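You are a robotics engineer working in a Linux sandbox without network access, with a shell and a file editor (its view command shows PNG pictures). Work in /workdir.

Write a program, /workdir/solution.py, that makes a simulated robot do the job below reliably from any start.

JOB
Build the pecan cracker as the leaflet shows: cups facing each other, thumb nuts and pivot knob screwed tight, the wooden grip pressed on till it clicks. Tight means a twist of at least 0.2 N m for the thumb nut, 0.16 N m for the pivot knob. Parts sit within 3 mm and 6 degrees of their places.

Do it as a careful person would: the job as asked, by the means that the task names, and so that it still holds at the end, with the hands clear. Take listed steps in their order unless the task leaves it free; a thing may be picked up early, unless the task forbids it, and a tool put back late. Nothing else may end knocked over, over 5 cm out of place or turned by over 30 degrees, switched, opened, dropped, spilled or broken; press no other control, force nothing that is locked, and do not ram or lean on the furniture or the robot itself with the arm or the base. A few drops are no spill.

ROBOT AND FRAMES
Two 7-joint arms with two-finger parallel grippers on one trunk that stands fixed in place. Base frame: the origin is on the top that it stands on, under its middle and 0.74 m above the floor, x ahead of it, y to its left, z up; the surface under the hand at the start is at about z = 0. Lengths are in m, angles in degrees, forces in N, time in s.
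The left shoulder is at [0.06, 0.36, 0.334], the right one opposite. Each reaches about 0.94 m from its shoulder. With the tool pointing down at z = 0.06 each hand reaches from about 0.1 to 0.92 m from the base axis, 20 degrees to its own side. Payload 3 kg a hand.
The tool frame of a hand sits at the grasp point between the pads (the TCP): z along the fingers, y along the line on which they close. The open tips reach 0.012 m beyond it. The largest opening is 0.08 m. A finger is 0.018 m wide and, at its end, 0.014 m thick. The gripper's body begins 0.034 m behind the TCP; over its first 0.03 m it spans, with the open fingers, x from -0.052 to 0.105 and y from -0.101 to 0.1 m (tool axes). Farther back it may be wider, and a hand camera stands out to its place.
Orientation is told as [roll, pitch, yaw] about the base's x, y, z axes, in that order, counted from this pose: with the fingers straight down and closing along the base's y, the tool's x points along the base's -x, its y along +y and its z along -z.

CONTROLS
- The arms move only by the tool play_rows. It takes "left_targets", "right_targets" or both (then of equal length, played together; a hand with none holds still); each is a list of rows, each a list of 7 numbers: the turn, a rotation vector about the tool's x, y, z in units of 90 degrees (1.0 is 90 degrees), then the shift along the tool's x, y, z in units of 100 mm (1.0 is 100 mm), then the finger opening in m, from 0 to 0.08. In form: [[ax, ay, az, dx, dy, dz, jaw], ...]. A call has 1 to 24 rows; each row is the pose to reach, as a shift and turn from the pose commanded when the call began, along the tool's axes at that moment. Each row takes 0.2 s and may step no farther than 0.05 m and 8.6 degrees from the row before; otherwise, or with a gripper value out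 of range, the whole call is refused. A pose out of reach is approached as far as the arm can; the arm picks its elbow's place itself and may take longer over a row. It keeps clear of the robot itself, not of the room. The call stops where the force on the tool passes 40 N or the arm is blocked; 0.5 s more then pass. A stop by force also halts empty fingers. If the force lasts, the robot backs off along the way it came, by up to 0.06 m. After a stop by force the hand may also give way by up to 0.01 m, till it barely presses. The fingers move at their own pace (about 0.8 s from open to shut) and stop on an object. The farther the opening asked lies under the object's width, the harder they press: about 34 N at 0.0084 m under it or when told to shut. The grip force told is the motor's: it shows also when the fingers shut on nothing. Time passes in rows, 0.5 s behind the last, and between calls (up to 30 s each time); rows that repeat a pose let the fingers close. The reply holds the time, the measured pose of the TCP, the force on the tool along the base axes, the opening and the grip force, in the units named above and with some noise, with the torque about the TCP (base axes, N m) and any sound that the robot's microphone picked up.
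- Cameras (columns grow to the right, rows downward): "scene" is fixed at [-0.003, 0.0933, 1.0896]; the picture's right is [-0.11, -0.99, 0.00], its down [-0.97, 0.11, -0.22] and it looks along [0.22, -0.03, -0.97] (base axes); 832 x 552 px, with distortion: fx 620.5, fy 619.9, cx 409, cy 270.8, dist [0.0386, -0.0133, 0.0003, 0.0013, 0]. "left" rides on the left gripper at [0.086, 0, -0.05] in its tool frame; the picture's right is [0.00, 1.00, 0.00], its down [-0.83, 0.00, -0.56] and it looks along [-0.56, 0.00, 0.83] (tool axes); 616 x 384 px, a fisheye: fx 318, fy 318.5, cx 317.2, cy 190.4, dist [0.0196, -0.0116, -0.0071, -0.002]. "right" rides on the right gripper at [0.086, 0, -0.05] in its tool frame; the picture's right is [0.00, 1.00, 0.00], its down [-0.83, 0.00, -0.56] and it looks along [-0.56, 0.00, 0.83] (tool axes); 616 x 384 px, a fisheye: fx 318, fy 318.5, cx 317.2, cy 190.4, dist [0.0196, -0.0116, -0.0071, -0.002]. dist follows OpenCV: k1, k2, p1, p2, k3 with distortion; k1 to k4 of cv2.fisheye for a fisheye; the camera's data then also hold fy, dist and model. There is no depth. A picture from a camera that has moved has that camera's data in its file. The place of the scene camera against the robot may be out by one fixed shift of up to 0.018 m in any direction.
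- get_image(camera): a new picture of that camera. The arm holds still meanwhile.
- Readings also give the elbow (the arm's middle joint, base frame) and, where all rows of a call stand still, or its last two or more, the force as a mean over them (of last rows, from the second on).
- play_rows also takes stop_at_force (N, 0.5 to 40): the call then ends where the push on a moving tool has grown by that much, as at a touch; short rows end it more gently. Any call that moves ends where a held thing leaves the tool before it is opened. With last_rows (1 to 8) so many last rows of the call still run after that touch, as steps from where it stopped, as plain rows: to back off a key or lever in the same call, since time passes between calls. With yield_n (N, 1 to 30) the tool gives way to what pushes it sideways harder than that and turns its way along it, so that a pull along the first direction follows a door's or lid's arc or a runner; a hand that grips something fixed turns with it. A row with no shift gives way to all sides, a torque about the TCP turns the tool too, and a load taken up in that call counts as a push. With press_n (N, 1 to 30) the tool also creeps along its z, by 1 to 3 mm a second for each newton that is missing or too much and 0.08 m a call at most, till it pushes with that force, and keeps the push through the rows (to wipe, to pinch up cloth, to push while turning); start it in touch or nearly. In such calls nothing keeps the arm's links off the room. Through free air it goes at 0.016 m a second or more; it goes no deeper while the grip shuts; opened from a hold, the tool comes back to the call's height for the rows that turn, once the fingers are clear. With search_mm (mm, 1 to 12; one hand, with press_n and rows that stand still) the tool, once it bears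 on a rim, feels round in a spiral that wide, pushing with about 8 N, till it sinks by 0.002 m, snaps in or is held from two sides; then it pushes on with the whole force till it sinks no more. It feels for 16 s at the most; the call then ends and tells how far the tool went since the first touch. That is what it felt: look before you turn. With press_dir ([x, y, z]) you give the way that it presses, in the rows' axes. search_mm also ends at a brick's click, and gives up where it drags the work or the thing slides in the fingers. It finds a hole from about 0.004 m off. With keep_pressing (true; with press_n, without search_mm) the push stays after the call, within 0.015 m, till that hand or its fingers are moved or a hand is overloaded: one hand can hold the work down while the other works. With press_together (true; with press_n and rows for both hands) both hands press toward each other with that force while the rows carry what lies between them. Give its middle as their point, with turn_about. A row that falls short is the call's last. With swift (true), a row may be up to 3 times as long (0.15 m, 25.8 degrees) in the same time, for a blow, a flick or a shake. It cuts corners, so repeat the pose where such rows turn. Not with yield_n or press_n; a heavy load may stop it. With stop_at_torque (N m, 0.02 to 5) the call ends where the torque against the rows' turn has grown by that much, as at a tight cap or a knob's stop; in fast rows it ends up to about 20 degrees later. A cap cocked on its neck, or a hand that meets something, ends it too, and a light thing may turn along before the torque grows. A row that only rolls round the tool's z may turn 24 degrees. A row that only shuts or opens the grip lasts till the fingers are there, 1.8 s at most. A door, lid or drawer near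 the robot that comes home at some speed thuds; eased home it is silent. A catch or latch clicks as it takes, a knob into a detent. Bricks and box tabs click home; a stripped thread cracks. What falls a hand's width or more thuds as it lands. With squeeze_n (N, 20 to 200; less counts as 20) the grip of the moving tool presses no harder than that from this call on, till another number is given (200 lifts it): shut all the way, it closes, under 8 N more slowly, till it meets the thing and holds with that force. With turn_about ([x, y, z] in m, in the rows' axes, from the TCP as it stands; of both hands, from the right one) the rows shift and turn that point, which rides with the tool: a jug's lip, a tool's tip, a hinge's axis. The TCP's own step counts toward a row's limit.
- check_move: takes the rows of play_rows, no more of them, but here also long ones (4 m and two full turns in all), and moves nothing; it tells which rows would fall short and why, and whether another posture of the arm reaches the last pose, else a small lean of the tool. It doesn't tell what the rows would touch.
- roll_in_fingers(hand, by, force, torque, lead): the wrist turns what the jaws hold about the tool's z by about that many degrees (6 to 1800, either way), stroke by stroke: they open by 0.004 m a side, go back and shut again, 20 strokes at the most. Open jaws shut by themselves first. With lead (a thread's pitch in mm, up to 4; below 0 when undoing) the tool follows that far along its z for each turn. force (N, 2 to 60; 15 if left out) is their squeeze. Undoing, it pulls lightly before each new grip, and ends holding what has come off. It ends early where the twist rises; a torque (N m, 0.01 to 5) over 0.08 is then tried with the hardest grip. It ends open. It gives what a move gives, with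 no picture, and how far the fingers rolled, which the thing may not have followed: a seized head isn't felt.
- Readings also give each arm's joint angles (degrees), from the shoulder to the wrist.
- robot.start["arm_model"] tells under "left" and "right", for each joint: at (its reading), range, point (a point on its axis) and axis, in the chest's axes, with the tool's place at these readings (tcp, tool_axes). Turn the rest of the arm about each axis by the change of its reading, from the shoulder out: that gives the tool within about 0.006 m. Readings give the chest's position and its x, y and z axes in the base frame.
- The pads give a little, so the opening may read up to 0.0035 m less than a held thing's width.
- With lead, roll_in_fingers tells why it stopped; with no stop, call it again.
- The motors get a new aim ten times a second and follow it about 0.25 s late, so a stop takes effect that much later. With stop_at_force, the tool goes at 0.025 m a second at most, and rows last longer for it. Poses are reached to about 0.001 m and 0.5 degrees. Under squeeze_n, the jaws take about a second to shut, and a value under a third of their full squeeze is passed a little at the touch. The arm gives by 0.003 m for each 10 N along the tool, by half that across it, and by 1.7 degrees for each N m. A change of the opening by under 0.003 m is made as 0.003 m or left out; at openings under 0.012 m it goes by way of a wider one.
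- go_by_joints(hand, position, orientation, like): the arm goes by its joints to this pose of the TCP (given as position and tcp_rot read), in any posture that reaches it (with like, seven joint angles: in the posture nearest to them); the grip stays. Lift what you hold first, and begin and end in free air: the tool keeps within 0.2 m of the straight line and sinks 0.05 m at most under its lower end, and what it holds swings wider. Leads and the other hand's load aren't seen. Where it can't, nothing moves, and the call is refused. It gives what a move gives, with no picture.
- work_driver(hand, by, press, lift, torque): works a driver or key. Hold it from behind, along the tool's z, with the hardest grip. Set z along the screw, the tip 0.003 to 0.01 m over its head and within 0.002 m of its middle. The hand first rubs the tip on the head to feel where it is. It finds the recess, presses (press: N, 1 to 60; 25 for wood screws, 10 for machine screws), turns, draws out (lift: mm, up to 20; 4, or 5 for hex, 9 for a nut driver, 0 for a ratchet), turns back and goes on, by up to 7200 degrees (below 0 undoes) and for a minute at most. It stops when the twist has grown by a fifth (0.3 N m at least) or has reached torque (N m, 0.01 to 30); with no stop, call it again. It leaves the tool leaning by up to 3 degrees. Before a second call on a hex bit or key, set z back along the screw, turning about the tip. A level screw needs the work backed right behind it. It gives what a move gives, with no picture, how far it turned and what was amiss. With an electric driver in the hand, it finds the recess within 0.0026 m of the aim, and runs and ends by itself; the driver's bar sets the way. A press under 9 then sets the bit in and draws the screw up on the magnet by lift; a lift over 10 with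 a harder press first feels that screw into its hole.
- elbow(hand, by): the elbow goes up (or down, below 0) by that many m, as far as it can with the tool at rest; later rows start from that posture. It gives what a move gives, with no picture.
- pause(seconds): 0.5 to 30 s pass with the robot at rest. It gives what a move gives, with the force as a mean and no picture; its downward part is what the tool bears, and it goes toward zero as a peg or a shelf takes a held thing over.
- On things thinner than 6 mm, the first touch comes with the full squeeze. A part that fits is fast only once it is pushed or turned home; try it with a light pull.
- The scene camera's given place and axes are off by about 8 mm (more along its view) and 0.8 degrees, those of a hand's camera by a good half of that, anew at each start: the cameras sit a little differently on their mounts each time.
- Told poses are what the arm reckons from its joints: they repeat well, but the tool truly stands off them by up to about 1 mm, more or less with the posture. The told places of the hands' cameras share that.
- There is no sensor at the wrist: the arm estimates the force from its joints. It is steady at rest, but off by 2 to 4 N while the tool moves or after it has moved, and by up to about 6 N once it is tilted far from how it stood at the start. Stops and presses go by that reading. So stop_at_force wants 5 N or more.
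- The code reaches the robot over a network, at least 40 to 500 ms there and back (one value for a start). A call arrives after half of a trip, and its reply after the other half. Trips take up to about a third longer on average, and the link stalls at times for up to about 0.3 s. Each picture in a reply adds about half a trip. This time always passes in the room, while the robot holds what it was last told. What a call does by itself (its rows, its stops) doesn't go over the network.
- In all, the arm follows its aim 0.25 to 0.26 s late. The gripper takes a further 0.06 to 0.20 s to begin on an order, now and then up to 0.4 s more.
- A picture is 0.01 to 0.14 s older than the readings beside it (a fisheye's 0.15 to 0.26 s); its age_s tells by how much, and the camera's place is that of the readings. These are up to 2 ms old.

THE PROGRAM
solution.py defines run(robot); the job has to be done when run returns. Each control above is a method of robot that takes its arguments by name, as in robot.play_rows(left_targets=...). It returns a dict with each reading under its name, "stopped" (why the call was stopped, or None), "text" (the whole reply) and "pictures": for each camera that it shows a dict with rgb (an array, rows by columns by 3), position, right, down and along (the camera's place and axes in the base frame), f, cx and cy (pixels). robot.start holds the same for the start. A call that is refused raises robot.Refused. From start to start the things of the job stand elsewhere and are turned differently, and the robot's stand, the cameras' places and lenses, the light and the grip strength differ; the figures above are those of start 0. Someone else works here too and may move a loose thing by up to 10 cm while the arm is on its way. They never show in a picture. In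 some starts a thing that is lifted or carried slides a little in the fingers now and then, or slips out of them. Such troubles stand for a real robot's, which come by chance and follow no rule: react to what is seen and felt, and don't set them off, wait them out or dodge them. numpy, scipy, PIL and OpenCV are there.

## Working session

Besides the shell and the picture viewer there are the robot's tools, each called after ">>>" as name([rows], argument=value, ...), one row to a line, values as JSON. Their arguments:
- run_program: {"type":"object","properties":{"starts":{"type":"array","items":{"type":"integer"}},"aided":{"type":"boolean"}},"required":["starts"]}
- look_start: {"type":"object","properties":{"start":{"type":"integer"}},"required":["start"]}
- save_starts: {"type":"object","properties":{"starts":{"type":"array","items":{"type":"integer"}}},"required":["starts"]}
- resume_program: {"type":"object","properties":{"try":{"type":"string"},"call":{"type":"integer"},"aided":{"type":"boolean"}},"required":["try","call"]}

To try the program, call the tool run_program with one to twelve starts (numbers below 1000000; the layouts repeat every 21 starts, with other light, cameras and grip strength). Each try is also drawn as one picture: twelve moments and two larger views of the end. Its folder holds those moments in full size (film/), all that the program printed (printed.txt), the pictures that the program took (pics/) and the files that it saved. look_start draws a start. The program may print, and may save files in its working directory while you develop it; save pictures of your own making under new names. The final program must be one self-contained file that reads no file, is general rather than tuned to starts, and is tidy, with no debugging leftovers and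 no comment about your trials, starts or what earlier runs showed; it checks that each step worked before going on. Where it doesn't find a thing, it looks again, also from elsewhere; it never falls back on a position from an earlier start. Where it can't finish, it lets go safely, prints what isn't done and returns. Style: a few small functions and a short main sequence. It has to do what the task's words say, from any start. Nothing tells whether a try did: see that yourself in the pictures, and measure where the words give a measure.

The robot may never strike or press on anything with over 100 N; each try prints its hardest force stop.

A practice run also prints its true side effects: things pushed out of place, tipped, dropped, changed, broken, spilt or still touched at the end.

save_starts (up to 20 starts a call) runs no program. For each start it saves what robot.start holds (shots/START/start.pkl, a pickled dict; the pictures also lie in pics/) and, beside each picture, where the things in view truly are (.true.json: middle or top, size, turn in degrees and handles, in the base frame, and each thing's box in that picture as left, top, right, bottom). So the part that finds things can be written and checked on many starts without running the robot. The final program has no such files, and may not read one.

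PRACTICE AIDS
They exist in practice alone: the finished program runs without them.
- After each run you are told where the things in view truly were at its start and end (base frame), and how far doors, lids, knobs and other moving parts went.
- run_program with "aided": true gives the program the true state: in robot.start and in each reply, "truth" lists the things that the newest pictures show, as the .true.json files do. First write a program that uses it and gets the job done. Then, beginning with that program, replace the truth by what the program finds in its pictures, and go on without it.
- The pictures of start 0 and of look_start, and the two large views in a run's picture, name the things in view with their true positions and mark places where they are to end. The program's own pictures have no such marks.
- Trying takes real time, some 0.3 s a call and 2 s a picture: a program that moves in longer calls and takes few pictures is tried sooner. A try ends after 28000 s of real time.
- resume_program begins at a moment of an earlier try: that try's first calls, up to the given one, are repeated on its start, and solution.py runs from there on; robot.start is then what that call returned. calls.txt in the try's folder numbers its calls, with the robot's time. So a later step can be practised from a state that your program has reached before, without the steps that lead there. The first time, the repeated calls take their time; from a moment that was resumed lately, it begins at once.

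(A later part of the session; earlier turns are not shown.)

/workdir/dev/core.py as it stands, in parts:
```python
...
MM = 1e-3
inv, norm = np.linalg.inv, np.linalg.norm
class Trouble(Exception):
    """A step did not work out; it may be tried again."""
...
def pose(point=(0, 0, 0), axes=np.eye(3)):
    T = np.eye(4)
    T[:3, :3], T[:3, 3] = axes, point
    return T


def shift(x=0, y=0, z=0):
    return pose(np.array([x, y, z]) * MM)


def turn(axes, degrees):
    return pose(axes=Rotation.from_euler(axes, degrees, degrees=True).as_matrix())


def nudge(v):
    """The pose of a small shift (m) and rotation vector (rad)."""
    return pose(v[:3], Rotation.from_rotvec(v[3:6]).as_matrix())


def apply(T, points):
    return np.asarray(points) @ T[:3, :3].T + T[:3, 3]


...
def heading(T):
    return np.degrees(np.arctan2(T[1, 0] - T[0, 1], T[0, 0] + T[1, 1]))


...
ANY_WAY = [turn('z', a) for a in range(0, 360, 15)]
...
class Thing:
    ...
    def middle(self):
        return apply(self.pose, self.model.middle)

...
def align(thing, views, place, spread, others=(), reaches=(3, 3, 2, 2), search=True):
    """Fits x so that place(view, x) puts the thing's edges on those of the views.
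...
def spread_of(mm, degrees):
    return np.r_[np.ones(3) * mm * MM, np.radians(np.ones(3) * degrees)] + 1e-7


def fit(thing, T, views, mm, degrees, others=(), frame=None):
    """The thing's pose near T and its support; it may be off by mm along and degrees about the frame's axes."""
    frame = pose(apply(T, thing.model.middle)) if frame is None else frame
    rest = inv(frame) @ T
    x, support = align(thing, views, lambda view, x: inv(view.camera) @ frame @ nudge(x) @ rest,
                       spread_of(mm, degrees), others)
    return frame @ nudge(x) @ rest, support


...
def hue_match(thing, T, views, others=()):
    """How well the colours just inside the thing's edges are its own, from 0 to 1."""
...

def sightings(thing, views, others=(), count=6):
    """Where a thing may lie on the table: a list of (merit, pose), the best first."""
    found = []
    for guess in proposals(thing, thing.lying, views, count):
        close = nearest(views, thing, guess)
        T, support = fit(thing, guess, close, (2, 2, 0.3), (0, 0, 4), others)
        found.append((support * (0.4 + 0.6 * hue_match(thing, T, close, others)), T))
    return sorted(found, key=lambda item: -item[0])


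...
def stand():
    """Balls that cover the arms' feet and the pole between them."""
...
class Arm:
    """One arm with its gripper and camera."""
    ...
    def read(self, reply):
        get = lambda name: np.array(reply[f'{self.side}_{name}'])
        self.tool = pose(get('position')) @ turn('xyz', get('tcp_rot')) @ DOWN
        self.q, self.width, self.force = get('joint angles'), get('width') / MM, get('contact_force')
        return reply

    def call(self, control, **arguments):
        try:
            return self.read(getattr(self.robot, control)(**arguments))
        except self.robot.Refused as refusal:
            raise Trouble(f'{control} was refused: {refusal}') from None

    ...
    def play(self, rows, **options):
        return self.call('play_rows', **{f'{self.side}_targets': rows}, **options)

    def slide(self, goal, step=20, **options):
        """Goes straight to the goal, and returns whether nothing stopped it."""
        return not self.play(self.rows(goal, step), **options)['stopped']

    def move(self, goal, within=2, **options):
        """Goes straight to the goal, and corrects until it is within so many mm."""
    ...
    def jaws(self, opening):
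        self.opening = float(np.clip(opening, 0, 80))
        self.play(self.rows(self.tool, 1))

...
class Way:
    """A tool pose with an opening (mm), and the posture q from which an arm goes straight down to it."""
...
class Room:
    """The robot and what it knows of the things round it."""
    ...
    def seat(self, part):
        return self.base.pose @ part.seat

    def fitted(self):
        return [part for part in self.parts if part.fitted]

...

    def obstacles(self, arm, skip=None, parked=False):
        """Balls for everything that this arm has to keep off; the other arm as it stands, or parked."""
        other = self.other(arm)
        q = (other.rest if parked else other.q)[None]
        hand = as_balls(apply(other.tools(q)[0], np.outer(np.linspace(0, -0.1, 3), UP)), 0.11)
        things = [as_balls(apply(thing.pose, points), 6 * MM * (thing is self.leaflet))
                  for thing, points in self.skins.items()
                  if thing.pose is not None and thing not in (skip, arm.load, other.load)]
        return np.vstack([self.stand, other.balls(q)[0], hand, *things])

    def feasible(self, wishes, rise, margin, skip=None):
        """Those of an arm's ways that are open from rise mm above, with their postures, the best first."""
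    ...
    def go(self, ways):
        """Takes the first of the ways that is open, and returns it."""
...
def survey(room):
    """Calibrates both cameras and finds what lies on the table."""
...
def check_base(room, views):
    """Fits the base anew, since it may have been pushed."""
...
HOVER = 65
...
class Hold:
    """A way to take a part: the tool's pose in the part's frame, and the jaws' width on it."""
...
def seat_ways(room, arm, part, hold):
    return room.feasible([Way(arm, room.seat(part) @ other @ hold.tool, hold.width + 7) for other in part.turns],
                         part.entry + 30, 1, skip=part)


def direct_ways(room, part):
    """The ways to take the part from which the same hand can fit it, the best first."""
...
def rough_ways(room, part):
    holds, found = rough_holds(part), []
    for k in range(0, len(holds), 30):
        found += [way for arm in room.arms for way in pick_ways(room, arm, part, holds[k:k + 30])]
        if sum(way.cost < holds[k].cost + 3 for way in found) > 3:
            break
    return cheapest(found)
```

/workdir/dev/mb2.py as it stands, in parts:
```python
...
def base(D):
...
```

```bash
cd /workdir && cat src/f_find.py src/g_handle.py dev/build.py dev/spy.py dev/off.py dev/x2.py
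```

```text
# ---------------------------------------------------------------- finding things

LOOKOUTS = [(0.46, 0.14, 0, 34), (0.25, 0.14, -20, 34), (0.14, 0.13, -55, 45), (0.29, 0.38, 0, 42),
            (0.22, 0.56, 40, 40), (0.48, 0.45, 0, 34)]
PLATE = Thing('plate', Model([box(0, 0, 279.6, 139.7, 22, 27)], spacing=4 * MM), 'green', TWO_WAYS)


def find_base(room):
    """Finds the base and the leaflet from high above."""
    views = []
    for count, (x, y) in enumerate(((0.44, 0.15), (0.44, -0.1), (0.35, -0.3), (0.35, 0.3))):
        views += room.look_from(room.arms[y < -0.2], [hand_pose((x, y, 0.36), 0, 22)])
        if count == 0 or not views:
            continue
        best = {}
        for thing in (room.base, room.leaflet):
            guesses = proposals(thing, thing.lying, views, 3)
            best[thing] = max((fit(thing, T, nearest(views, thing, T, 1), (6, 6, 5), (0, 0, 2), room.fitted())
                               for T in guesses[:1] + [guesses[0] @ turn('z', 180)] * (thing is room.base)),
                              key=lambda found: found[1])
        if min(support for _, support in best.values()) > 0.4:
            room.set_base(shift(z=-best[room.base][0][2, 3] / MM) @ best[room.base][0])
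            room.leaflet.pose = shift(z=-best[room.leaflet][0][2, 3] / MM) @ best[room.leaflet][0]
            return
    raise Trouble('the base or the leaflet is not to be seen')


def base_views(room, arm):
    """Pictures of the base from four sides."""
    views = []
    for k, quarter in enumerate((-90, 0, 90, 180)):
        point = apply(room.base.pose, (0.04 * (-1) ** (k // 2), 0, 0.14))
        x, y, _ = point - arm.pivots[0]
        yaw = np.degrees(np.arctan2(y, x)) - arm.sign * quarter
        views += room.look_from(arm, [hand_pose(point + step, yaw) for step in
                                      ((0, 0, 0), (-0.03, 0, 0.03), (0.04, 0, 0.03), (0, -0.06 * arm.sign, 0.02))])
    return views


def table_views(room, arm, lookouts=LOOKOUTS, height=0.22):
    return [view for x, y, yaw, tilt in lookouts
            for view in room.look_from(arm, [hand_pose((x, arm.sign * y, height), arm.sign * yaw, tilt)])]


def calibrate(room, arm, views):
    """Fits the base's pose and the camera's mount to the views; returns the support."""
    spread = np.r_[spread_of((10, 10, 0), (0, 0, 3)), spread_of(8, 1)]
    for thing, pictures, reaches in ((PLATE, [view.stencil('green') for view in views], (30, 24, 16, 12, 8, 5, 3)),
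                                     (room.base, views, (5, 4, 3, 2, 2))):
        x, support = align(thing, pictures, lambda view, x: inv(view.camera @ nudge(x[6:])) @ room.base.pose @ nudge(x),
                           spread, reaches=reaches, search=False)
        room.base.pose, arm.mount = room.base.pose @ nudge(x), arm.mount @ nudge(x[6:])
    return support


def spot(room, part, views):
    """Looks for the part in the views, away from where other parts are known to be."""
    taken = [other.middle() for other in room.parts if other is not part and other.pose is not None]
    for merit, T in sightings(part, views, [room.base] + room.fitted()):
        if merit > 0.5 and all(norm((apply(T, part.model.middle) - point)[:2]) > 0.015 for point in taken):
            part.pose = T
            return True
    return False


def survey(room):
    """Calibrates both cameras and finds what lies on the table."""
    for arm in room.arms:
        arm.move(shift(-40, 0, 70) @ arm.tool)
    find_base(room)
    views = []
    for arm in room.arms:
        for attempt in range(3):
            close, wide = base_views(room, arm), table_views(room, arm)
            if len(close) > 2 and calibrate(room, arm, close + wide) > 0.5:
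                break
            arm.mount = np.eye(4)
            find_base(room)
        else:
            raise Trouble('a camera could not be calibrated')
        views += wide
    room.leaflet.pose = fit(room.leaflet, room.leaflet.pose, views, (5, 5, 0), (0, 0, 1))[0]
    for part in room.parts:
        spot(room, part, views)


def seek(room, part, point):
    """Looks for a part from more and more places, first over the point."""
    part.pose, views = None, []
    places = [(arm, (x, y, yaw, tilt), height) for height in (0.2, 0.3) for arm in room.arms
              for x, y, yaw, tilt in LOOKOUTS]
    places.sort(key=lambda p: norm((p[1][0] - 0.04, p[0].sign * p[1][1]) - point[:2]) + 10 * p[2])
    for count, (arm, lookout, height) in enumerate(places):
        views += table_views(room, arm, [lookout], height)
        if count in (0, 1, 3, 7, 11, 23) and views and spot(room, part, views):
            return
    raise Trouble('it is nowhere to be seen')


def check_base(room, views):
    """Fits the base anew, since it may have been pushed."""
    for mm, degrees in ((1.5, 0.7), (8, 4)):
        T, support = fit(room.base, room.base.pose, views, (mm, mm, 0.7), (0.05, 0.05, degrees), room.fitted())
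        if support > 0.4:
            return room.set_base(T)
    raise Trouble('the base is not where it was')
# ---------------------------------------------------------------- handling parts

HOVER = 65


@dataclass
class Hold:
    """A way to take a part: the tool's pose in the part's frame, and the jaws' width on it."""
    tool: np.ndarray
    width: float
    cost: float = 0


def pinch_pose(x, y, tips, yaw, tilt):
    """The tool's pose with the lowest corners of the fingers at the height tips (all in mm)."""
    height = tips + 12 * np.cos(np.radians(tilt)) + 9 * abs(np.sin(np.radians(tilt)))
    return hand_pose(np.array([x, y, height]) * MM, yaw, tilt)


def fitting_holds(part):
    """The holds with which a part can go straight to its seat."""
    if part.lies_on_side():
        return [Hold(inv(part.lying) @ pinch_pose(*part.pinch, yaw, tilt), part.width)
                for yaw, tilt in ((0, 45), (0, 30), (180, -20), (180, -10))]
    return [Hold(pinch_pose(*part.pinch, yaw, 0), part.width) for yaw in part.yaws]


def rough_holds(part):
    """The holds that do for moving a part to a better place, the surest first."""
    points = apply(part.lying, skin(part.model.solids, 1.5 * MM)) / MM
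    middle, holds = points.mean(0), []
    heights = {2, 2 if part.lies_on_side() else max(2, points[:, 2].max() - 12)}
    for yaw, tips in itertools.product(range(0, 360, 15), heights):
        R = turn('z', yaw)[:2, :2]
        x, y = ((points[points[:, 2] > tips + 2] - middle)[:, :2] @ R).T
        for along in np.arange(-72, 73, 8):
            halves = [y[abs(x - along + side) < 4] for side in (-4, 4)]
            if min(map(len, halves)) < 10:
                continue
            low, high = np.array([(half.min(), half.max()) for half in halves]).T
            width, across = high.max() - low.min(), (high.max() + low.min()) / 2
            slant = (np.ptp(low) + np.ptp(high)) / 16
            if width < 76 and slant < 0.7:
                cost = 8 * slant + np.hypot(along, across) / 15 + 3 * (width < 12) + 2 * (width > 66)
                holds += [Hold(inv(part.lying) @ pinch_pose(*middle[:2] + R @ (along, across), tips, yaw, tilt), width,
                               cost + abs(tilt) / 30) for tilt in (0, 15, 30, 45, -15)]
    return sorted(holds, key=lambda hold: hold.cost)


def pick_ways(room, arm, part, holds):
    return room.feasible([Way(arm, part.pose @ hold.tool, min(hold.width + slack, 80), hold.cost + cost, hold)
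                          for hold in holds for slack, cost in ((18, 0), (9, 1))], HOVER, 1.5)


def seat_ways(room, arm, part, hold):
    return room.feasible([Way(arm, room.seat(part) @ other @ hold.tool, hold.width + 7) for other in part.turns],
                         part.entry + 30, 1, skip=part)


def direct_ways(room, part):
    """The ways to take the part from which the same hand can fit it, the best first."""
    found = []
    for arm, hold in itertools.product(room.arms, fitting_holds(part)):
        seats = seat_ways(room, arm, part, hold)
        if seats:
            found += pick_ways(room, arm, part, [Hold(other @ hold.tool, hold.width, seats[0].cost)
                                                 for other in (ONE_WAY if part.lies_on_side() else part.turns)])
    return cheapest(found)


def rough_ways(room, part):
    holds, found = rough_holds(part), []
    for k in range(0, len(holds), 30):
        found += [way for arm in room.arms for way in pick_ways(room, arm, part, holds[k:k + 30])]
        if sum(way.cost < holds[k].cost + 3 for way in found) > 3:
            break
    return cheapest(found)
import sys,glob,os
src='\n\n'.join(open(f).read() for f in sorted(glob.glob('/workdir/src/*.py')))
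open('/workdir/dev/core.py','w').write(src)
extra=''.join('\n\n'+open(f).read() for f in sys.argv[1:] if f!='final')
if sys.argv[1:]: open('/workdir/solution.py','w').write(src+extra)
print(len(src.splitlines()),'lines')
import pickle,time,sys
class Spy:
    def __init__(s,r): s.r=r; s.start=r.start; s.Refused=r.Refused; s.last=r.start; s.n=0; s.log=[]; s.show=False
    def __getattr__(s,n):
        def f(**k):
            s.n+=1
            try: r=getattr(s.r,n)(**k)
            except s.Refused as e: print('  REFUSED',s.n,n,str(e)[:200]); raise
            if 'time_s' in r: s.last=r
            if n!='get_image':
                L=[l for l in r['text'].splitlines() if not l.startswith(('left_','right_','chest','left joints','right joints','time_s','truth','every row'))]
                if L: print('  >',s.n,n,' | '.join(L)[:400])
            return r
        return f
def pack(v,**k):
    L=dict(v.lens); L['png']=cv2.imencode('.png',L.pop('rgb'))[1]
    return dict(lens=L,side=v.arm.side,tool=v.tool,q=v.arm.q,width=v.arm.width,**k)
import sys,pickle,json,glob,time,os
sys.path.insert(0,'/workdir/dev')
from core import *
import core
np.set_printoptions(suppress=True,linewidth=200,precision=2)
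class FakeRobot:
    def __init__(s,start): s.start=pickle.load(open(f'/workdir/shots/{start%21}/start.pkl','rb'))
def unpack(d,room):
    a=room.arms[d['side']=='right']; a.tool,a.q,a.width=d['tool'],d['q'],d['width']
    L=dict(d['lens']); L['rgb']=cv2.imdecode(L.pop('png'),1); v=View(L,a); v.name=d.get('name'); return v
def tile(ims,n):
    ims=list(ims); h=max(i.shape[0] for i in ims); w=max(i.shape[1] for i in ims)
    ims=[np.pad(i,((0,h-i.shape[0]),(0,w-i.shape[1]),(0,0))) for i in ims]
    while len(ims)%n: ims.append(ims[0]*0)
    return np.vstack([np.hstack(ims[i:i+n]) for i in range(0,len(ims),n)])
def save(im,name='a'): cv2.imwrite(f'/workdir/tmp/{name}.jpg',im,[cv2.IMWRITE_JPEG_QUALITY,92])
NAMES={'cracker base':'base','shell pan':'shell pan','anvil block':'anvil','ram bar':'ram','keeper plate':'keeper plate','pivot spacer':'spacer','cracker lever':'lever','toggle link':'toggle link','shell guard':'shell guard','thumb nut':'thumb nut','pivot knob':'pivot knob','lever grip':'grip','leaflet':'leaflet'}
OFFS={'anvil':shift(-5),'ram':shift(5),'lever':shift(0,72),'grip':turn('z',180)}
def true_things(start):
    T={}
    for f in glob.glob(f'/workdir/shots/{start%21}/pics/*.true.json'):
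        for t in json.load(open(f))['things']: T[t['name'],tuple(t['centre'])]=t
    return [(NAMES[t['name']],pose((*t['centre'][:2],0))@turn('z',t['yaw'])@OFFS.get(NAMES[t['name']],np.eye(4))) for t in T.values()]
def set_truth(room,start):
    for th in (room.base,room.leaflet,*room.parts): th.pose=None; th.fitted=False
    for n,T in true_things(start):
        th=[t for t in (room.base,room.leaflet,*room.parts) if t.name==n and t.pose is None][0]; th.pose=T@th.lying
def overlay(view,items,s=2,crop=None,others=()):
    im=cv2.resize(view.lens['rgb'][:,:,::-1],None,fx=s,fy=s,interpolation=cv2.INTER_CUBIC); uv=None
    for k,(th,T) in enumerate(items):
        o=Outline(view,th,lambda x:inv(view.camera)@T,np.zeros(1),others)
        if uv is None: uv=view.pixels(apply(T,th.model.middle))
        for u in (o.at+.5)*s-.5: cv2.circle(im,(int(u[0]*16),int(u[1]*16)),12,[(255,0,255),(0,255,255),(255,255,0)][k%3],-1,cv2.LINE_AA,4)
    if crop: im=cv2.getRectSubPix(im,crop,tuple(float(c) for c in np.clip(uv,0,(615,383))*s))
    return im[::-1,::-1]
SURV={int(f.split('start')[1].split('/')[0]):f for f in sorted(glob.glob('/workdir/runs/01[01]_*/views.pkl'))}
def load(start):
    room=Room(FakeRobot(start)); V=[unpack(d,room) for d in pickle.load(open(SURV[start],'rb'))]
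    return room,V
def why(tool,boxes,balls,ref=np.eye(4)):
    local=apply(inv(tool),balls[:,:3]); d=norm(np.maximum(abs(local[:,None]-boxes[0])-boxes[1],0),axis=2)-balls[:,3:]
    i,j=np.unravel_index(d.argmin(),d.shape); return 'gap %.1f box %d at %s'%(d[i,j]*1e3,j,apply(inv(ref),balls[i,:3])*1e3)
def run(robot):
    np.set_printoptions(suppress=True,linewidth=200)
    robot=Spy(robot); room=Room(robot); out=[]
    truth={t['name']:t for t in robot.start['truth']}
    for a in room.arms: a.move(shift(-40,0,70)@a.tool)
    for a in room.arms[::-1]: room.park(a)
    def shot(a,goals,name):
        t=time.process_time(); V=room.look_from(a,goals)
        if not V: print('no view',a.side,name,goals[0][:3,3].round(3))
        for v in V:
            out.append(pack(v,name=name)); truth.update({t['name']:t for t in robot.last.get('truth',[])})
    a=room.arms[0]
    for y in (.15,-.1): shot(a,[hand_pose((.44,y,.36),0,22)],'over')
    for th,n in ((room.base,'cracker base'),(room.leaflet,'leaflet')):
        t=truth[n]; th.pose=pose((*t['centre'][:2],0))@turn('z',t['yaw'])
    for a in room.arms:
        s=a.sign; c=room.base.pose[:3,3]+(0,0,.14)
        d=c-a.pivots[0]; az=np.degrees(np.arctan2(d[1],d[0]))
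        for k in (-90,0,90,180):
            shot(a,[hand_pose(c+(dx,0,dz),az-s*k) for dx,dz in ((0,0),(-.03,.03))],'cal')
        for x,y,yaw,tilt in ((.46,.14,0,34),(.25,.14,-20,34),(.14,.13,-55,45),(.29,.38,0,42),(.22,.56,40,40),(.48,.45,0,34)):
            shot(a,[hand_pose((x,s*y,.22),s*yaw,tilt)],'survey')
    room.park(a)
    pickle.dump(out,open('views.pkl','wb'))
```

View /workdir/start0/pics/000_scene.png

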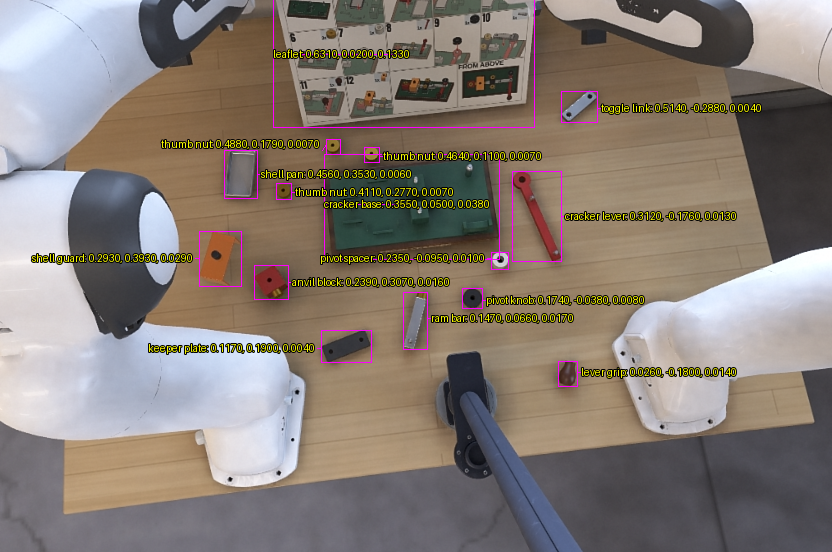

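```bash
cd /workdir && ls tmp runs runs/011_start1 pics | head -100; cat shots/0/pics/*scene*.true.json | head -c 3500
```

```text
pics:

runs:
002_start1
004_start0
005_start0
006_start0
007_start0
008_start6
008_start7
009_start0
010_start16
010_start4
011_start1
011_start13
011_start14
011_start15
011_start19
011_start2
011_start20
011_start9

runs/011_start1:
calls.txt
film
film.png
pics
printed.txt
solution.py
views.pkl

tmp:
a.jpg
a.png
b.png
b0.pkl
b1.pkl
cal.pkl
fix.pkl
m0.jpg
m1.jpg
{"time_s": 0.0, "things": [{"name": "cracker base", "centre": [0.355, 0.05, 0.038], "size": [0.3, 0.16, 0.076], "yaw": -90.0, "tilt": 0, "foot_top_z": [0.0, 0.076], "box": [324, 154, 499, 259]}, {"name": "shell pan", "centre": [0.456, 0.353, 0.006], "size": [0.05, 0.09, 0.011], "yaw": -99.0, "tilt": 0, "foot_top_z": [0.0, 0.011], "box": [224, 150, 257, 198]}, {"name": "anvil block", "centre": [0.239, 0.307, 0.016], "size": [0.05, 0.04, 0.032], "yaw": -154.0, "tilt": 0, "foot_top_z": [0.0, 0.032], "box": [254, 265, 288, 299]}, {"name": "ram bar", "centre": [0.147, 0.066, 0.017], "size": [0.099, 0.018, 0.034], "yaw": 159.0, "tilt": 0, "foot_top_z": [0.0, 0.034], "box": [403, 292, 427, 349]}, {"name": "keeper plate", "centre": [0.117, 0.19, 0.004], "size": [0.03, 0.08, 0.008], "yaw": 15.0, "tilt": 0, "foot_top_z": [0.0, 0.008], "box": [321, 330, 371, 362]}, {"name": "pivot spacer", "centre": [0.235, -0.095, 0.01], "size": [0.028, 0.028, 0.02], "yaw": -140.0, "tilt": 0, "foot_top_z": [0.0, 0.02], "box": [491, 252, 508, 269]}, {"name": "cracker lever", "centre": [0.312, -0.176, 0.013], "size": [0.032, 0.176, 0.026], "yaw": -76.0, "tilt": 0, "foot_top_z": [0.0, 0.026], "box": [512, 171, 561, 261]}, {"name": "toggle link", "centre": [0.514, -0.288, 0.004], "size": [0.075, 0.02, 0.008], "yaw":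 125.0, "tilt": 0, "foot_top_z": [0.0, 0.008], "box": [561, 91, 597, 122]}, {"name": "shell guard", "centre": [0.293, 0.393, 0.029], "size": [0.041, 0.081, 0.057], "yaw": -109.0, "tilt": 0, "foot_top_z": [0.0, 0.057], "box": [199, 231, 241, 286]}, {"name": "thumb nut", "centre": [0.488, 0.179, 0.007], "size": [0.026, 0.026, 0.014], "yaw": 45.0, "tilt": 0, "foot_top_z": [0.0, 0.014], "box": [326, 139, 340, 154]}, {"name": "thumb nut", "centre": [0.464, 0.11, 0.007], "size": [0.026, 0.026, 0.014], "yaw": 91.0, "tilt": 0, "foot_top_z": [0.0, 0.014], "box": [364, 147, 379, 162]}, {"name": "thumb nut", "centre": [0.411, 0.277, 0.007], "size": [0.026, 0.026, 0.014], "yaw": -102.0, "tilt": 0, "foot_top_z": [0.0, 0.014], "box": [276, 183, 291, 199]}, {"name": "pivot knob", "centre": [0.174, -0.038, 0.008], "size": [0.034, 0.034, 0.015], "yaw": 146.0, "tilt": 0, "foot_top_z": [0.0, 0.015], "box": [462, 288, 482, 308]}, {"name": "lever grip", "centre": [0.026, -0.18, 0.014], "size": [0.028, 0.028, 0.039], "yaw": -23.0, "tilt": 90, "foot_top_z": [0.0, 0.028], "box": [558, 361, 577, 386]}, {"name": "leaflet", "centre": [0.631, 0.02, 0.133], "size": [0.42, 0.193, 0.265], "yaw": -90.0, "tilt": 0, "foot_top_z": [0.0, 0.265], "box": [273, -13, 534, 127]}]}
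```

```bash
cd /workdir && python3 - <<'EOF'
import re
p='src/c_vision.py'; s=open(p).read()
s=s.replace("""    rest = inv(frame) @ T
""","""    rest = inv(frame) @ T
    if thing.turns is ANY_WAY:
        degrees = np.multiply(degrees, abs(rest[:3, 2]) < 0.9)
""")
open(p,'w').write(s)
p='src/g_handle.py'; s=open(p).read()
s=s.replace("# ---------------------------------------------------------------- handling parts","# ---------------------------------------------------------------- planning grasps")
open(p,'w').write(s)
EOF
cat > src/h_pick.py <<'EOF'
# ---------------------------------------------------------------- handling parts

TOUCH = 8


def refind(room, part, views, mm, degrees):
    """Fits a part that stands where it was last seen, or nearly."""
    others = [room.base] + room.fitted()
    T, _ = fit(part, part.pose, views, (mm, mm, 0.5), (0, 0, degrees), others)
    if merit_of(part, T, views[-1:], others) < 0.4:
        raise Trouble('it is not where it was')
    part.pose = T


def pick(room, part, ways):
    """Takes the part by the first way that is open, and returns the arm that has it."""
    way = room.go(ways)
    arm, hold = way.arm, way.hold
    arm.jaws(way.opening)
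    views = [arm.look()]
    refind(room, part, views, 4, 5)
    arm.move(shift(z=HOVER - 8) @ part.pose @ hold.tool, step=4, stop_at_force=TOUCH)
    arm.move(part.pose @ hold.tool, step=4, stop_at_force=TOUCH)
    refind(room, part, views + [arm.look()], 1.5, 1.5)
    arm.move(part.pose @ hold.tool, 0.7, stop_at_force=TOUCH)
    arm.jaws(0)
    if not -4.5 < arm.width - hold.width < 3:
        raise Trouble('the fingers did not close on it')
    held = inv(arm.tool) @ part.pose
    arm.load, arm.held = part, shift(y=-apply(held, hold.tool[:3, 3])[1] / MM) @ held
    arm.held = inv(arm.tool) @ fit(part, arm.tool @ arm.held, [arm.look()], (0.3, 0.5, 0.2), (0.2, 0.2, 1),
                                   frame=arm.tool)[0]
    return arm


def lift(arm, mm):
    arm.move(shift(z=mm) @ arm.tool)


def check_hold(arm, view):
    """Finds how the load sits in the fingers, in which it may have slid."""
    part, expected = arm.load, arm.tool @ arm.held
    if arm.width < 3:
        raise Trouble('it slipped out of the fingers')
    _, before = fit(part, expected, [view], (0.15, 0.15, 0.15), (0.2, 0.2, 0.2), frame=arm.tool)
    T, support = fit(part, expected, [view], (3, 0.4, 3), (0.5, 6, 0.7), frame=arm.tool)
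    if support > before + 0.08:
        arm.held = inv(arm.tool) @ T
    if max(support, before) < 0.35:
        raise Trouble('it sits askew in the fingers')


def let_go(arm, rise, slack=7):
    part, arm.load = arm.load, None
    if part:
        part.pose = arm.tool @ arm.held
    arm.jaws(arm.width + slack + 1)
    arm.move(shift(z=rise) @ arm.tool, step=8)


def spare_places(room, part, near):
    """Free points of the table that are easy to reach, the nearest first."""
    points = np.array([(x, y, 0) for x in np.arange(0.2, 0.56, 0.04) for y in np.arange(-0.48, 0.49, 0.04)])
    taken = np.vstack([room.stand[room.stand[:, 2] < 0.15, :3]]
                      + [apply(thing.pose, skin) for thing, skin in room.skins.items()
                         if thing is not part and thing.pose is not None])
    gaps = cdist(points[:, :2], taken[:, :2]).min(1) - norm(part.model.points - part.model.middle, axis=1).max()
    cost = norm(points - near, axis=1) + 6 * np.maximum(0.06 - gaps, 0)
    return points[np.argsort(cost)[:12]]


def spare_ways(room, arm):
    """Ways to put the load down where it can be taken better."""
    part, spots = arm.load, []
    lying = turn('z', heading(part.pose @ inv(part.lying))) @ part.lying
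    for rank, point in enumerate(spare_places(room, part, part.middle())):
        for yaw in range(0, 360, 45):
            T = turn('z', yaw) @ lying
            T = pose(point - apply(T, part.model.middle) * (1, 1, 0)) @ T
            spots.append(Way(arm, T @ inv(arm.held), arm.width + 10, rank / 4 + min(yaw, 360 - yaw) / 180, T))
    found, was = [], part.pose
    for way in room.feasible(spots, HOVER, 8):
        part.pose, arm.load = way.hold, None
        if room.gap_round(part) > 8 and direct_ways(room, part):
            found.append(way)
        if len(found) > 1:
            break
    part.pose, arm.load = was, part
    return found


def set_aside(room, arm):
    way = room.go(spare_ways(room, arm))
    check_hold(arm, arm.look())
    goal = way.hold @ inv(arm.held)
    arm.move(shift(z=30) @ goal)
    arm.slide(shift(z=-2) @ goal, 2, stop_at_force=TOUCH)
    part = arm.load
    let_go(arm, HOVER, 10)
    part.pose = way.hold


def fetch(room, part):
    """Takes the part so that it can be fitted, if need be by way of another place on the table."""
    ways = direct_ways(room, part)
    if not ways:
        arm = pick(room, part, rough_ways(room, part))
        lift(arm, HOVER)
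        set_aside(room, arm)
        ways = direct_ways(room, part)
    arm = pick(room, part, ways)
    lift(arm, HOVER)
    return arm


def aim(room, arm):
    """Brings the load just over its guide, and returns the tool's pose for the seat."""
    part = arm.load
    way = room.go(seat_ways(room, arm, part, Hold(inv(arm.held), arm.width)))
    views = []
    for height in (4, 2):
        views.append(arm.look())
        check_hold(arm, views[-1])
        check_base(room, views)
        goal = room.seat(part) @ way.hold @ inv(arm.held)
        arm.move(shift(z=part.entry + height) @ goal, 0.4, step=3, stop_at_force=TOUCH)
    return goal


def height_over(arm, goal):
    return (arm.tool[2, 3] - goal[2, 3]) / MM


def insert(arm, goal, short=0):
    """Lowers the load until it is seated, or stands so many mm short; feels for the way in where it is stopped."""
    for _ in range(4):
        arm.slide(shift(z=-height_over(arm, goal) - 2) @ arm.tool, 2, stop_at_force=TOUCH)
        if height_over(arm, goal) < short + 1.5:
            return
        arm.play(arm.rows(arm.tool, 1), press_n=8, search_mm=3, press_dir=(-arm.tool[2, :3]).tolist())
    raise Trouble('it does not go in')


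def screw(arm, part, goal):
    """Turns the load down its thread until it is tight."""
    for _ in range(8):
        reply = arm.call('roll_in_fingers', hand=arm.side, by=1800, force=15, torque=1.5 * part.torque, lead=part.pitch)
        if height_over(arm, goal) < 1.5:
            return
    raise Trouble('it does not get tight')


def install(room, part):
    arm = fetch(room, part)
    goal = aim(room, arm)
    if part.pitch:
        insert(arm, goal, part.entry - 2)
        screw(arm, part, goal)
    else:
        insert(arm, goal)
    let_go(arm, part.entry + 30)
    part.fitted = True
    arm.look()


def run(robot):
    room = Room(robot)
    survey(room)
    for part in room.parts:
        install(room, part)
EOF
python3 - <<'EOF'
p='/workdir/src/c_vision.py'; s=open(p).read()
s=s.replace('''def sightings(thing''','''def support_of(thing, T, views, others=()):
    """The share of the thing's edges that the views bear out."""
    return align(thing, views, lambda view, x: inv(view.camera) @ nudge(x) @ T, spread_of(0.1, 0), others, (2,), False)[1]


def merit_of(thing, T, views, others=()):
    return support_of(thing, T, views, others) * (0.4 + 0.6 * hue_match(thing, T, views, others))


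def sightings(thing''')
s=s.replace('''        T, support = fit(thing, guess, close, (2, 2, 0.3), (0, 0, 4), others)
        found.append((support * (0.4 + 0.6 * hue_match(thing, T, close, others)), T))''','''        T, _ = fit(thing, guess, close, (2, 2, 0.3), (0, 0, 4), others)
        found.append((merit_of(thing, T, close, others), T))''')
open(p,'w').write(s)
p='/workdir/src/e_room.py'; s=open(p).read()
s=s.replace('''    def obstacles(self''','''    def gap_round(self, part):
        """How many mm a part lies from the nearest other thing."""
        return min(cdist(apply(part.pose, self.skins[part]), apply(thing.pose, points)).min()
                   for thing, points in self.skins.items() if thing is not part and thing.pose is not None) / MM

    def obstacles(self''')
open(p,'w').write(s)
p='/workdir/src/g_handle.py'; s=open(p).read()
s=s.replace("hold.width + 7) for other in part.turns],\n                         part.entry","hold.width + 7, 0, other)\n                          for other in part.turns], part.entry")
open(p,'w').write(s)
EOF
cat > dev/spy.py <<'EOF'
import pickle,time,sys,traceback,os
np.set_printoptions(suppress=True,linewidth=200,precision=2)
LOG=open('log.txt','w',buffering=1)
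def log(*a): print(*a,file=LOG)
NAMES={'cracker base':'base','shell pan':'shell pan','anvil block':'anvil','ram bar':'ram','keeper plate':'keeper plate','pivot spacer':'spacer','cracker lever':'lever','toggle link':'toggle link','shell guard':'shell guard','thumb nut':'thumb nut','pivot knob':'pivot knob','lever grip':'grip','leaflet':'leaflet'}
G=type('G',(),{})(); G.room=None; G.spy=None; G.pic=0; G.depth=0
def fmt(T): return '%s %s'%((T[:3,3]*1e3).round(1),Rotation.from_matrix(T[:3,:3]).as_euler('xyz',degrees=True).round(1))
class Spy:
    def __init__(s,r,start=None,n=0): s.r=r; s.start=start or r.start; s.Refused=r.Refused; s.last=r.start; s.n=n; G.spy=s
    def __getattr__(s,n):
        def f(**k):
            s.n+=1
            try: r=getattr(s.r,n)(**k)
            except s.Refused as e: log('  REFUSED',s.n,n,str(e)[:300]); raise
            s.last=r
            if n!='get_image':
                side=k.get('hand') or ('left' if 'left_targets' in k else 'right')
                L=[l for l in r['text'].splitlines() if not l.startswith(('left_','right_','chest','left joints','right joints','time_s','truth','every row'))]
                o={a:b for a,b in k.items() if a not in('left_targets','right_targets','hand','position','orientation','like')}
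                rows=k.get(side+'_targets')
                log('    >',s.n,'%.0fs'%r['time_s'],side[0],n,('%dx%s'%(len(rows),(np.array(rows[-1][3:6])*100).round(1)) if rows else ''),o or '','@',(np.array(r[side+'_position'])*1e3).round(1),r[side+'_tcp_rot'],'w%.1f'%(r[side+'_width']*1e3),'F',r[side+'_contact_force'],' | '.join(L)[:600])
            return r
        return f
def pack(v,**k):
    L=dict(v.lens); L['png']=cv2.imencode('.jpg',L.pop('rgb'),[cv2.IMWRITE_JPEG_QUALITY,97,cv2.IMWRITE_JPEG_SAMPLING_FACTOR,cv2.IMWRITE_JPEG_SAMPLING_FACTOR_444])[1]
    return dict(lens=L,side=v.arm.side,tool=v.tool,q=v.arm.q,width=v.arm.width,**k)
def things(room): return [room.base,room.leaflet,*room.parts]
def state(room):
    return dict(n=G.spy.n,things=[{k:v for k,v in vars(t).items() if k in('pose','fitted','lying')} for t in things(room)],
        arms=[{**{k:getattr(a,k) for k in('mount','opening','held','tool','q','width')},'load':room.parts.index(a.load) if a.load else None} for a in room.arms])
def restore(room,st):
    for t,d in zip(things(room),st['things']): vars(t).update(d)
    for a,d in zip(room.arms,st['arms']): vars(a).update(d); a.load=None if d['load'] is None else room.parts[d['load']]
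os.makedirs('v',exist_ok=True)
_look=Arm.look
def look(self):
    v=_look(self); v.n=G.spy.n; log('    look',v.n,self.side)
    pickle.dump(pack(v,state=state(G.room),truth=G.spy.last.get('truth')),open('v/%d.pkl'%v.n,'wb')); return v
Arm.look=look
_init=Room.__init__
def init(self,robot): _init(self,robot); G.room=self
Room.__init__=init
_fit=fit
def fit(thing,T,views,mm,degrees,others=(),frame=None):
    R,s=_fit(thing,T,views,mm,degrees,others,frame)
    if not G.depth:
        F=pose(apply(T,thing.model.middle)) if frame is None else frame
        log('   fit',thing.name,[v.n for v in views],mm,'-> %.2f'%s,'moved',fmt(inv(F)@R@inv(T)@F))
    return R,s
_merit=merit_of
def merit_of(thing,T,views,others=()):
    m=_merit(thing,T,views,others)
    if not G.depth: log('   merit',thing.name,'%.2f'%m)
    return m
def trace(name,quiet=False,snap=False):
    if name not in globals(): return
    f=globals()[name]
    def g(*a,**k):
        t=time.process_time(); label=name+' '+' '.join(x.name if isinstance(x,Thing) else x.side if isinstance(x,Arm) else '' for x in a).strip()
        if snap: pickle.dump(dict(state(G.room),start={k:v for k,v in G.spy.start.items() if k not in('pictures','truth')}),open('v/state%d.pkl'%G.spy.n,'wb'))
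        if not G.depth and not quiet: log('#',G.spy.n,label)
        G.depth+=quiet
        try: r=f(*a,**k)
        except Trouble as e: log('!! TROUBLE in',label,':',e); raise
        finally: G.depth-=quiet
        if quiet and not G.depth:
            if name=='sightings': log('  ',label,[('%.2f'%m,(apply(T,a[0].model.middle)*1e3).round().tolist()) for m,T in r[:4]],'%.1fs'%(time.process_time()-t))
            else: log('  ',label,len(r),[(w.arm.side[0],round(float(w.cost),1),round(w.opening)) for w in r[:3]],'%.1fs'%(time.process_time()-t))
        if name=='calibrate': log('   support %.2f'%r,'mount',fmt(a[1].mount),'base',fmt(a[0].base.pose))
        return r
    globals()[name]=g
for n in 'sightings direct_ways rough_ways spare_ways'.split(): trace(n,quiet=True)
for n in 'install press_on screw straighten inspect'.split(): trace(n,snap=True)
for n in 'survey find_base calibrate seek pick set_aside aim insert let_go recover check_hold'.split(): trace(n)
_run=run
RESUME=None; MAIN=None
def run(robot):
    t=time.time()
    try:
        if RESUME:
            st=pickle.loads(RESUME); room=Room(Spy(robot,st['start'],st['n'])); restore(room,st); MAIN(room)
        elif MAIN: MAIN(Room(Spy(robot)))
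        else: _run(Spy(robot))
    except Exception as e:
        log(traceback.format_exc()); print('EXC',repr(e))
    log('real %.0f s cpu %.0f s'%(time.time()-t,time.process_time()))
    if G.room and G.room.base.pose is not None:
        log('base',fmt(G.room.base.pose))
        for p in G.room.parts:
            if p.fitted: log(p.name,fmt(inv(G.room.seat(p))@p.pose))
EOF
cat > dev/build.py <<'EOF'
import sys,glob,os
src='\n\n'.join(open(f).read() for f in sorted(glob.glob('/workdir/src/*.py')))
open('/workdir/dev/core.py','w').write(src)
extra=''
for f in sys.argv[1:]:
    if f.endswith('.py'): extra+='\n\n'+open(f).read()
    elif f.endswith('.pkl'): extra+='\n\nRESUME=%r\n'%open(f,'rb').read()
if sys.argv[1:]: open('/workdir/solution.py','w').write(src+extra)
print(len(src.splitlines()),'lines')
EOF
python3 dev/build.py dev/spy.py && python3 -m pyflakes solution.py 2>&1 | head
```

```text
1240 lines
python3.13: No module named pyflakes
```

>>> run_program(starts=[0], aided=true)

```text
start 0: the program ran to its end; ended at 124 s after 60 calls; force stops 0; side effects: cracker tray is still touched; picture: runs/012_start0/film.png
truly, at the start (base frame, m): cracker base middle [0.355, 0.05, 0.038], turned -90.0 degrees; shell pan middle [0.456, 0.353, 0.006], turned -99.0 degrees; anvil block middle [0.239, 0.307, 0.016], turned -154.0 degrees; ram bar middle [0.147, 0.066, 0.017], turned 159.0 degrees; keeper plate middle [0.117, 0.19, 0.004], turned 15.0 degrees; pivot spacer middle [0.235, -0.095, 0.01], turned -140.0 degrees; cracker lever middle [0.312, -0.176, 0.013], turned -76.0 degrees; toggle link middle [0.514, -0.288, 0.004], turned 125.0 degrees; shell guard middle [0.293, 0.393, 0.029], turned -109.0 degrees; thumb nut middle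 [0.488, 0.179, 0.007], turned 45.0 degrees; thumb nut middle [0.464, 0.11, 0.007], turned 91.0 degrees; thumb nut middle [0.411, 0.277, 0.007], turned -102.0 degrees; pivot knob middle [0.174, -0.038, 0.008], turned 146.0 degrees; lever grip middle [0.026, -0.18, 0.014], turned -23.0 degrees; leaflet middle [0.631, 0.02, 0.133], turned -90.0 degrees
truly, at the end (base frame, m): cracker base middle [0.355, 0.05, 0.038], turned -90.0 degrees; shell pan middle [0.456, 0.354, 0.071], turned -99.0 degrees; anvil block middle [0.239, 0.307, 0.016], turned -154.0 degrees; ram bar middle [0.147, 0.066, 0.017], turned 159.0 degrees; keeper plate middle [0.117, 0.19, 0.004], turned 15.0 degrees; pivot spacer middle [0.235, -0.095, 0.01], turned -140.0 degrees; cracker lever middle [0.312, -0.176, 0.013], turned -76.0 degrees; toggle link middle [0.514, -0.288, 0.004], turned 125.0 degrees; shell guard middle [0.293, 0.393, 0.029], turned -109.0 degrees; thumb nut middle [0.488, 0.179, 0.007], turned 45.0 degrees; thumb nut middle [0.464, 0.11, 0.007], turned 91.0 degrees; thumb nut middle [0.411, 0.277, 0.007], turned -102.0 degrees; pivot knob middle [0.174, -0.038, 0.008], turned 146.0 degrees; lever grip middle [0.026, -0.18, 0.014], turned -23.0 degrees; leaflet middle [0.631, 0.02, 0.133], turned -90.0 degrees
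EXC Trouble('the place is out of reach')
```

```bash
cd /workdir && cut -c1-260 runs/012_start0/log.txt | grep -v "go_by_joints\|look" 
```

```text
# 0 survey 
    > 1 2s l play_rows 5x[ 40.   0. -70.]  @ [541.4 342.1 341. ] [0.0, -0.1, 0.0] w80.0 F [0.4, -0.9, -1.0] 
    > 2 3s r play_rows 5x[ 40.1  -0.1 -69.9]  @ [ 482.4 -192.9  381.2] [-0.1, 0.0, 0.1] w80.0 F [-2.3, -0.6, 2.5] 
# 2 find_base 
   fit base [5] (6, 6, 5) -> 0.64 moved [ 1.5 -0.6  5.3] [-0.   0.   0.6]
   fit base [5] (6, 6, 5) -> 0.45 moved [ 1.4 -0.7  5.4] [-0.   0.   0.6]
   fit leaflet [5] (6, 6, 5) -> 0.76 moved [-1.4 -5.   5.1] [-0.  -0.   0.5]
# 27 calibrate left
   support 0.64 mount [ 1.2 -1.3  3.8] [-0.5  0.2  0.6] base [354.   50.4   0. ] [ -0.    0.  -89.9]
# 48 calibrate right
   support 0.62 mount [ 4.4  1.9 -3.7] [-0.3  0.1  0. ] base [353.5  49.5   0. ] [ -0.    0.  -90.1]
   fit leaflet [17, 19, 21, 23, 25, 27, 38, 40, 42, 44, 46, 48] (5, 5, 0) -> 0.66 moved [ 3.4  2.7 -0. ] [-0.  -0.  -0.8]
   sightings shell pan [('0.73', [455.0, 353.0, 5.0]), ('0.33', [-114.0, 562.0, 5.0]), ('0.31', [556.0, 98.0, 6.0]), ('0.28', [557.0, 186.0, 5.0])] 2.3s
   sightings anvil [('0.72', [237.0, 307.0, 16.0]), ('0.48', [239.0, 314.0, 16.0]), ('0.47', [246.0, 311.0, 16.0]), ('0.45', [243.0, 305.0, 16.0])] 3.2s
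   sightings ram [('0.68', [145.0, 66.0, 17.0]), ('0.42', [136.0, 69.0, 17.0]), ('0.30', [540.0, -103.0, 17.0]), ('0.26', [540.0, -113.0, 17.0])] 3.7s
   sightings keeper plate [('0.86', [116.0, 190.0, 4.0]), ('0.27', [107.0, 222.0, 4.0]), ('0.27', [124.0, 158.0, 4.0]), ('0.24', [-111.0, -273.0, 4.0])] 2.4s
   sightings thumb nut [('0.69', [410.0, 276.0, 7.0]), ('0.69', [488.0, 179.0, 7.0]), ('0.68', [463.0, 109.0, 7.0]), ('0.23', [233.0, -96.0, 7.0])] 0.7s
   sightings thumb nut [('0.69', [410.0, 276.0, 7.0]), ('0.69', [488.0, 179.0, 7.0]), ('0.68', [463.0, 109.0, 7.0]), ('0.23', [233.0, -96.0, 7.0])] 0.7s
   sightings thumb nut [('0.69', [410.0, 276.0, 7.0]), ('0.69', [488.0, 179.0, 7.0]), ('0.68', [463.0, 109.0, 7.0]), ('0.23', [233.0, -96.0, 7.0])] 0.7s
   sightings spacer [('0.89', [234.0, -97.0, 10.0]), ('0.16', [383.0, -159.0, 10.0]), ('0.14', [172.0, -38.0, 10.0]), ('0.12', [411.0, 278.0, 10.0])] 0.7s
   sightings lever [('0.75', [310.0, -177.0, 13.0]), ('0.44', [289.0, -182.0, 13.0]), ('0.39', [323.0, -174.0, 13.0]), ('0.34', [301.0, -179.0, 13.0])] 7.6s
   sightings pivot knob [('0.81', [173.0, -38.0, 7.0]), ('0.34', [125.0, 163.0, 7.0]), ('0.34', [110.0, 216.0, 7.0]), ('0.21', [233.0, -97.0, 7.0])] 0.7s
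   sightings toggle link [('0.73', [514.0, -289.0, 4.0]), ('0.46', [542.0, -116.0, 4.0]), ('0.40', [146.0, 62.0, 4.0]), ('0.31', [543.0, 192.0, 4.0])] 2.0s
   sightings grip [('0.78', [24.0, -180.0, 14.0]), ('0.46', [22.0, -183.0, 14.0]), ('0.45', [24.0, -176.0, 14.0]), ('0.37', [28.0, -180.0, 14.0])] 1.7s
   sightings shell guard [('0.78', [292.0, 393.0, 28.0]), ('0.14', [633.0, -122.0, 28.0]), ('0.11', [454.0, 366.0, 28.0]), ('0.10', [558.0, -89.0, 28.0])] 2.2s
# 48 install shell pan
   direct_ways shell pan 8 [('l', 2.9, 68), ('l', 3.0, 68), ('l', 3.0, 68)] 0.3s
# 48 pick shell pan
    > 51 114s l play_rows 1x[0. 0. 0.]  @ [472.9 350.5  82.9] [0.0, 0.0, -9.5] w67.9 F [0.8, -0.4, 1.1] 
   fit shell pan [52] (4, 4, 0.5) -> 0.78 moved [-0.3  0.7 -0.5] [0.  0.  0.9]
   merit shell pan 0.78
    > 53 116s l play_rows 3x[0.3 0.8 8.4] {'stop_at_force': 8} @ [472.5 351.1  74.5] [0.0, 0.0, -9.0] w67.9 F [0.1, -0.3, 0.8] 
    > 54 119s l play_rows 15x[-0.2  0.2 57. ] {'stop_at_force': 8} @ [472.8 351.1  17.5] [0.0, 0.0, -8.5] w67.9 F [2.5, -0.8, 0.9] 
   fit shell pan [52, 55] (1.5, 1.5, 0.5) -> 0.79 moved [ 0.5 -0.  -0.3] [ 0.  -0.  -0.6]
   merit shell pan 0.79
    > 56 120s l play_rows 1x[-0.4  0.1  0.3] {'stop_at_force': 8} @ [473.9 351.1  17.5] [0.0, 0.0, -9.6] w67.9 F [0.9, 0.1, 1.5] 
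    > 57 121s l play_rows 1x[ 0.7 -0.1  0.3] {'stop_at_force': 8} @ [472.9 351.3  17.5] [0.0, 0.0, -9.5] w67.9 F [1.1, -0.8, 0.5] 
    > 58 122s l play_rows 1x[0. 0. 0.]  @ [472.9 351.3  16.9] [0.0, 0.0, -9.2] w49.0 F [1.7, 0.1, -0.1] 
   fit shell pan [59] (0.3, 0.5, 0.2) -> 0.74 moved [ 0.1  0.4 -0.2] [-0.   0.1 -0. ]
    > 60 124s l play_rows 4x[  0.   0. -65.]  @ [472.7 351.2  82.3] [0.0, 0.0, -9.2] w49.0 F [1.0, 0.6, -3.1] 
# 60 aim left
!! TROUBLE in aim left : the place is out of reach
!! TROUBLE in install shell pan : the place is out of reach
Traceback (most recent call last):
  File "solution.py", line 1325, in run
    else: _run(Spy(robot))
          ~~~~^^^^^^^^^^^^
  File "solution.py", line 1240, in run
    install(room, part)
    ~~~~~~~^^^^^^^^^^^^
  File "solution.py", line 1305, in g
    try: r=f(*a,**k)
           ~^^^^^^^^
  File "solution.py", line 1225, in install
    goal = aim(room, arm)
  File "solution.py", line 1305, in g
    try: r=f(*a,**k)
           ~^^^^^^^^
  File "solution.py", line 1189, in aim
    way = room.go(seat_ways(room, arm, part, Hold(inv(arm.held), arm.width)))
  File "solution.py", line 873, in go
    raise trouble
<run_path>.Trouble: the place is out of reach

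real 117 s cpu 42 s
base [353.5  49.5   0. ] [ -0.    0.  -90.1]
```

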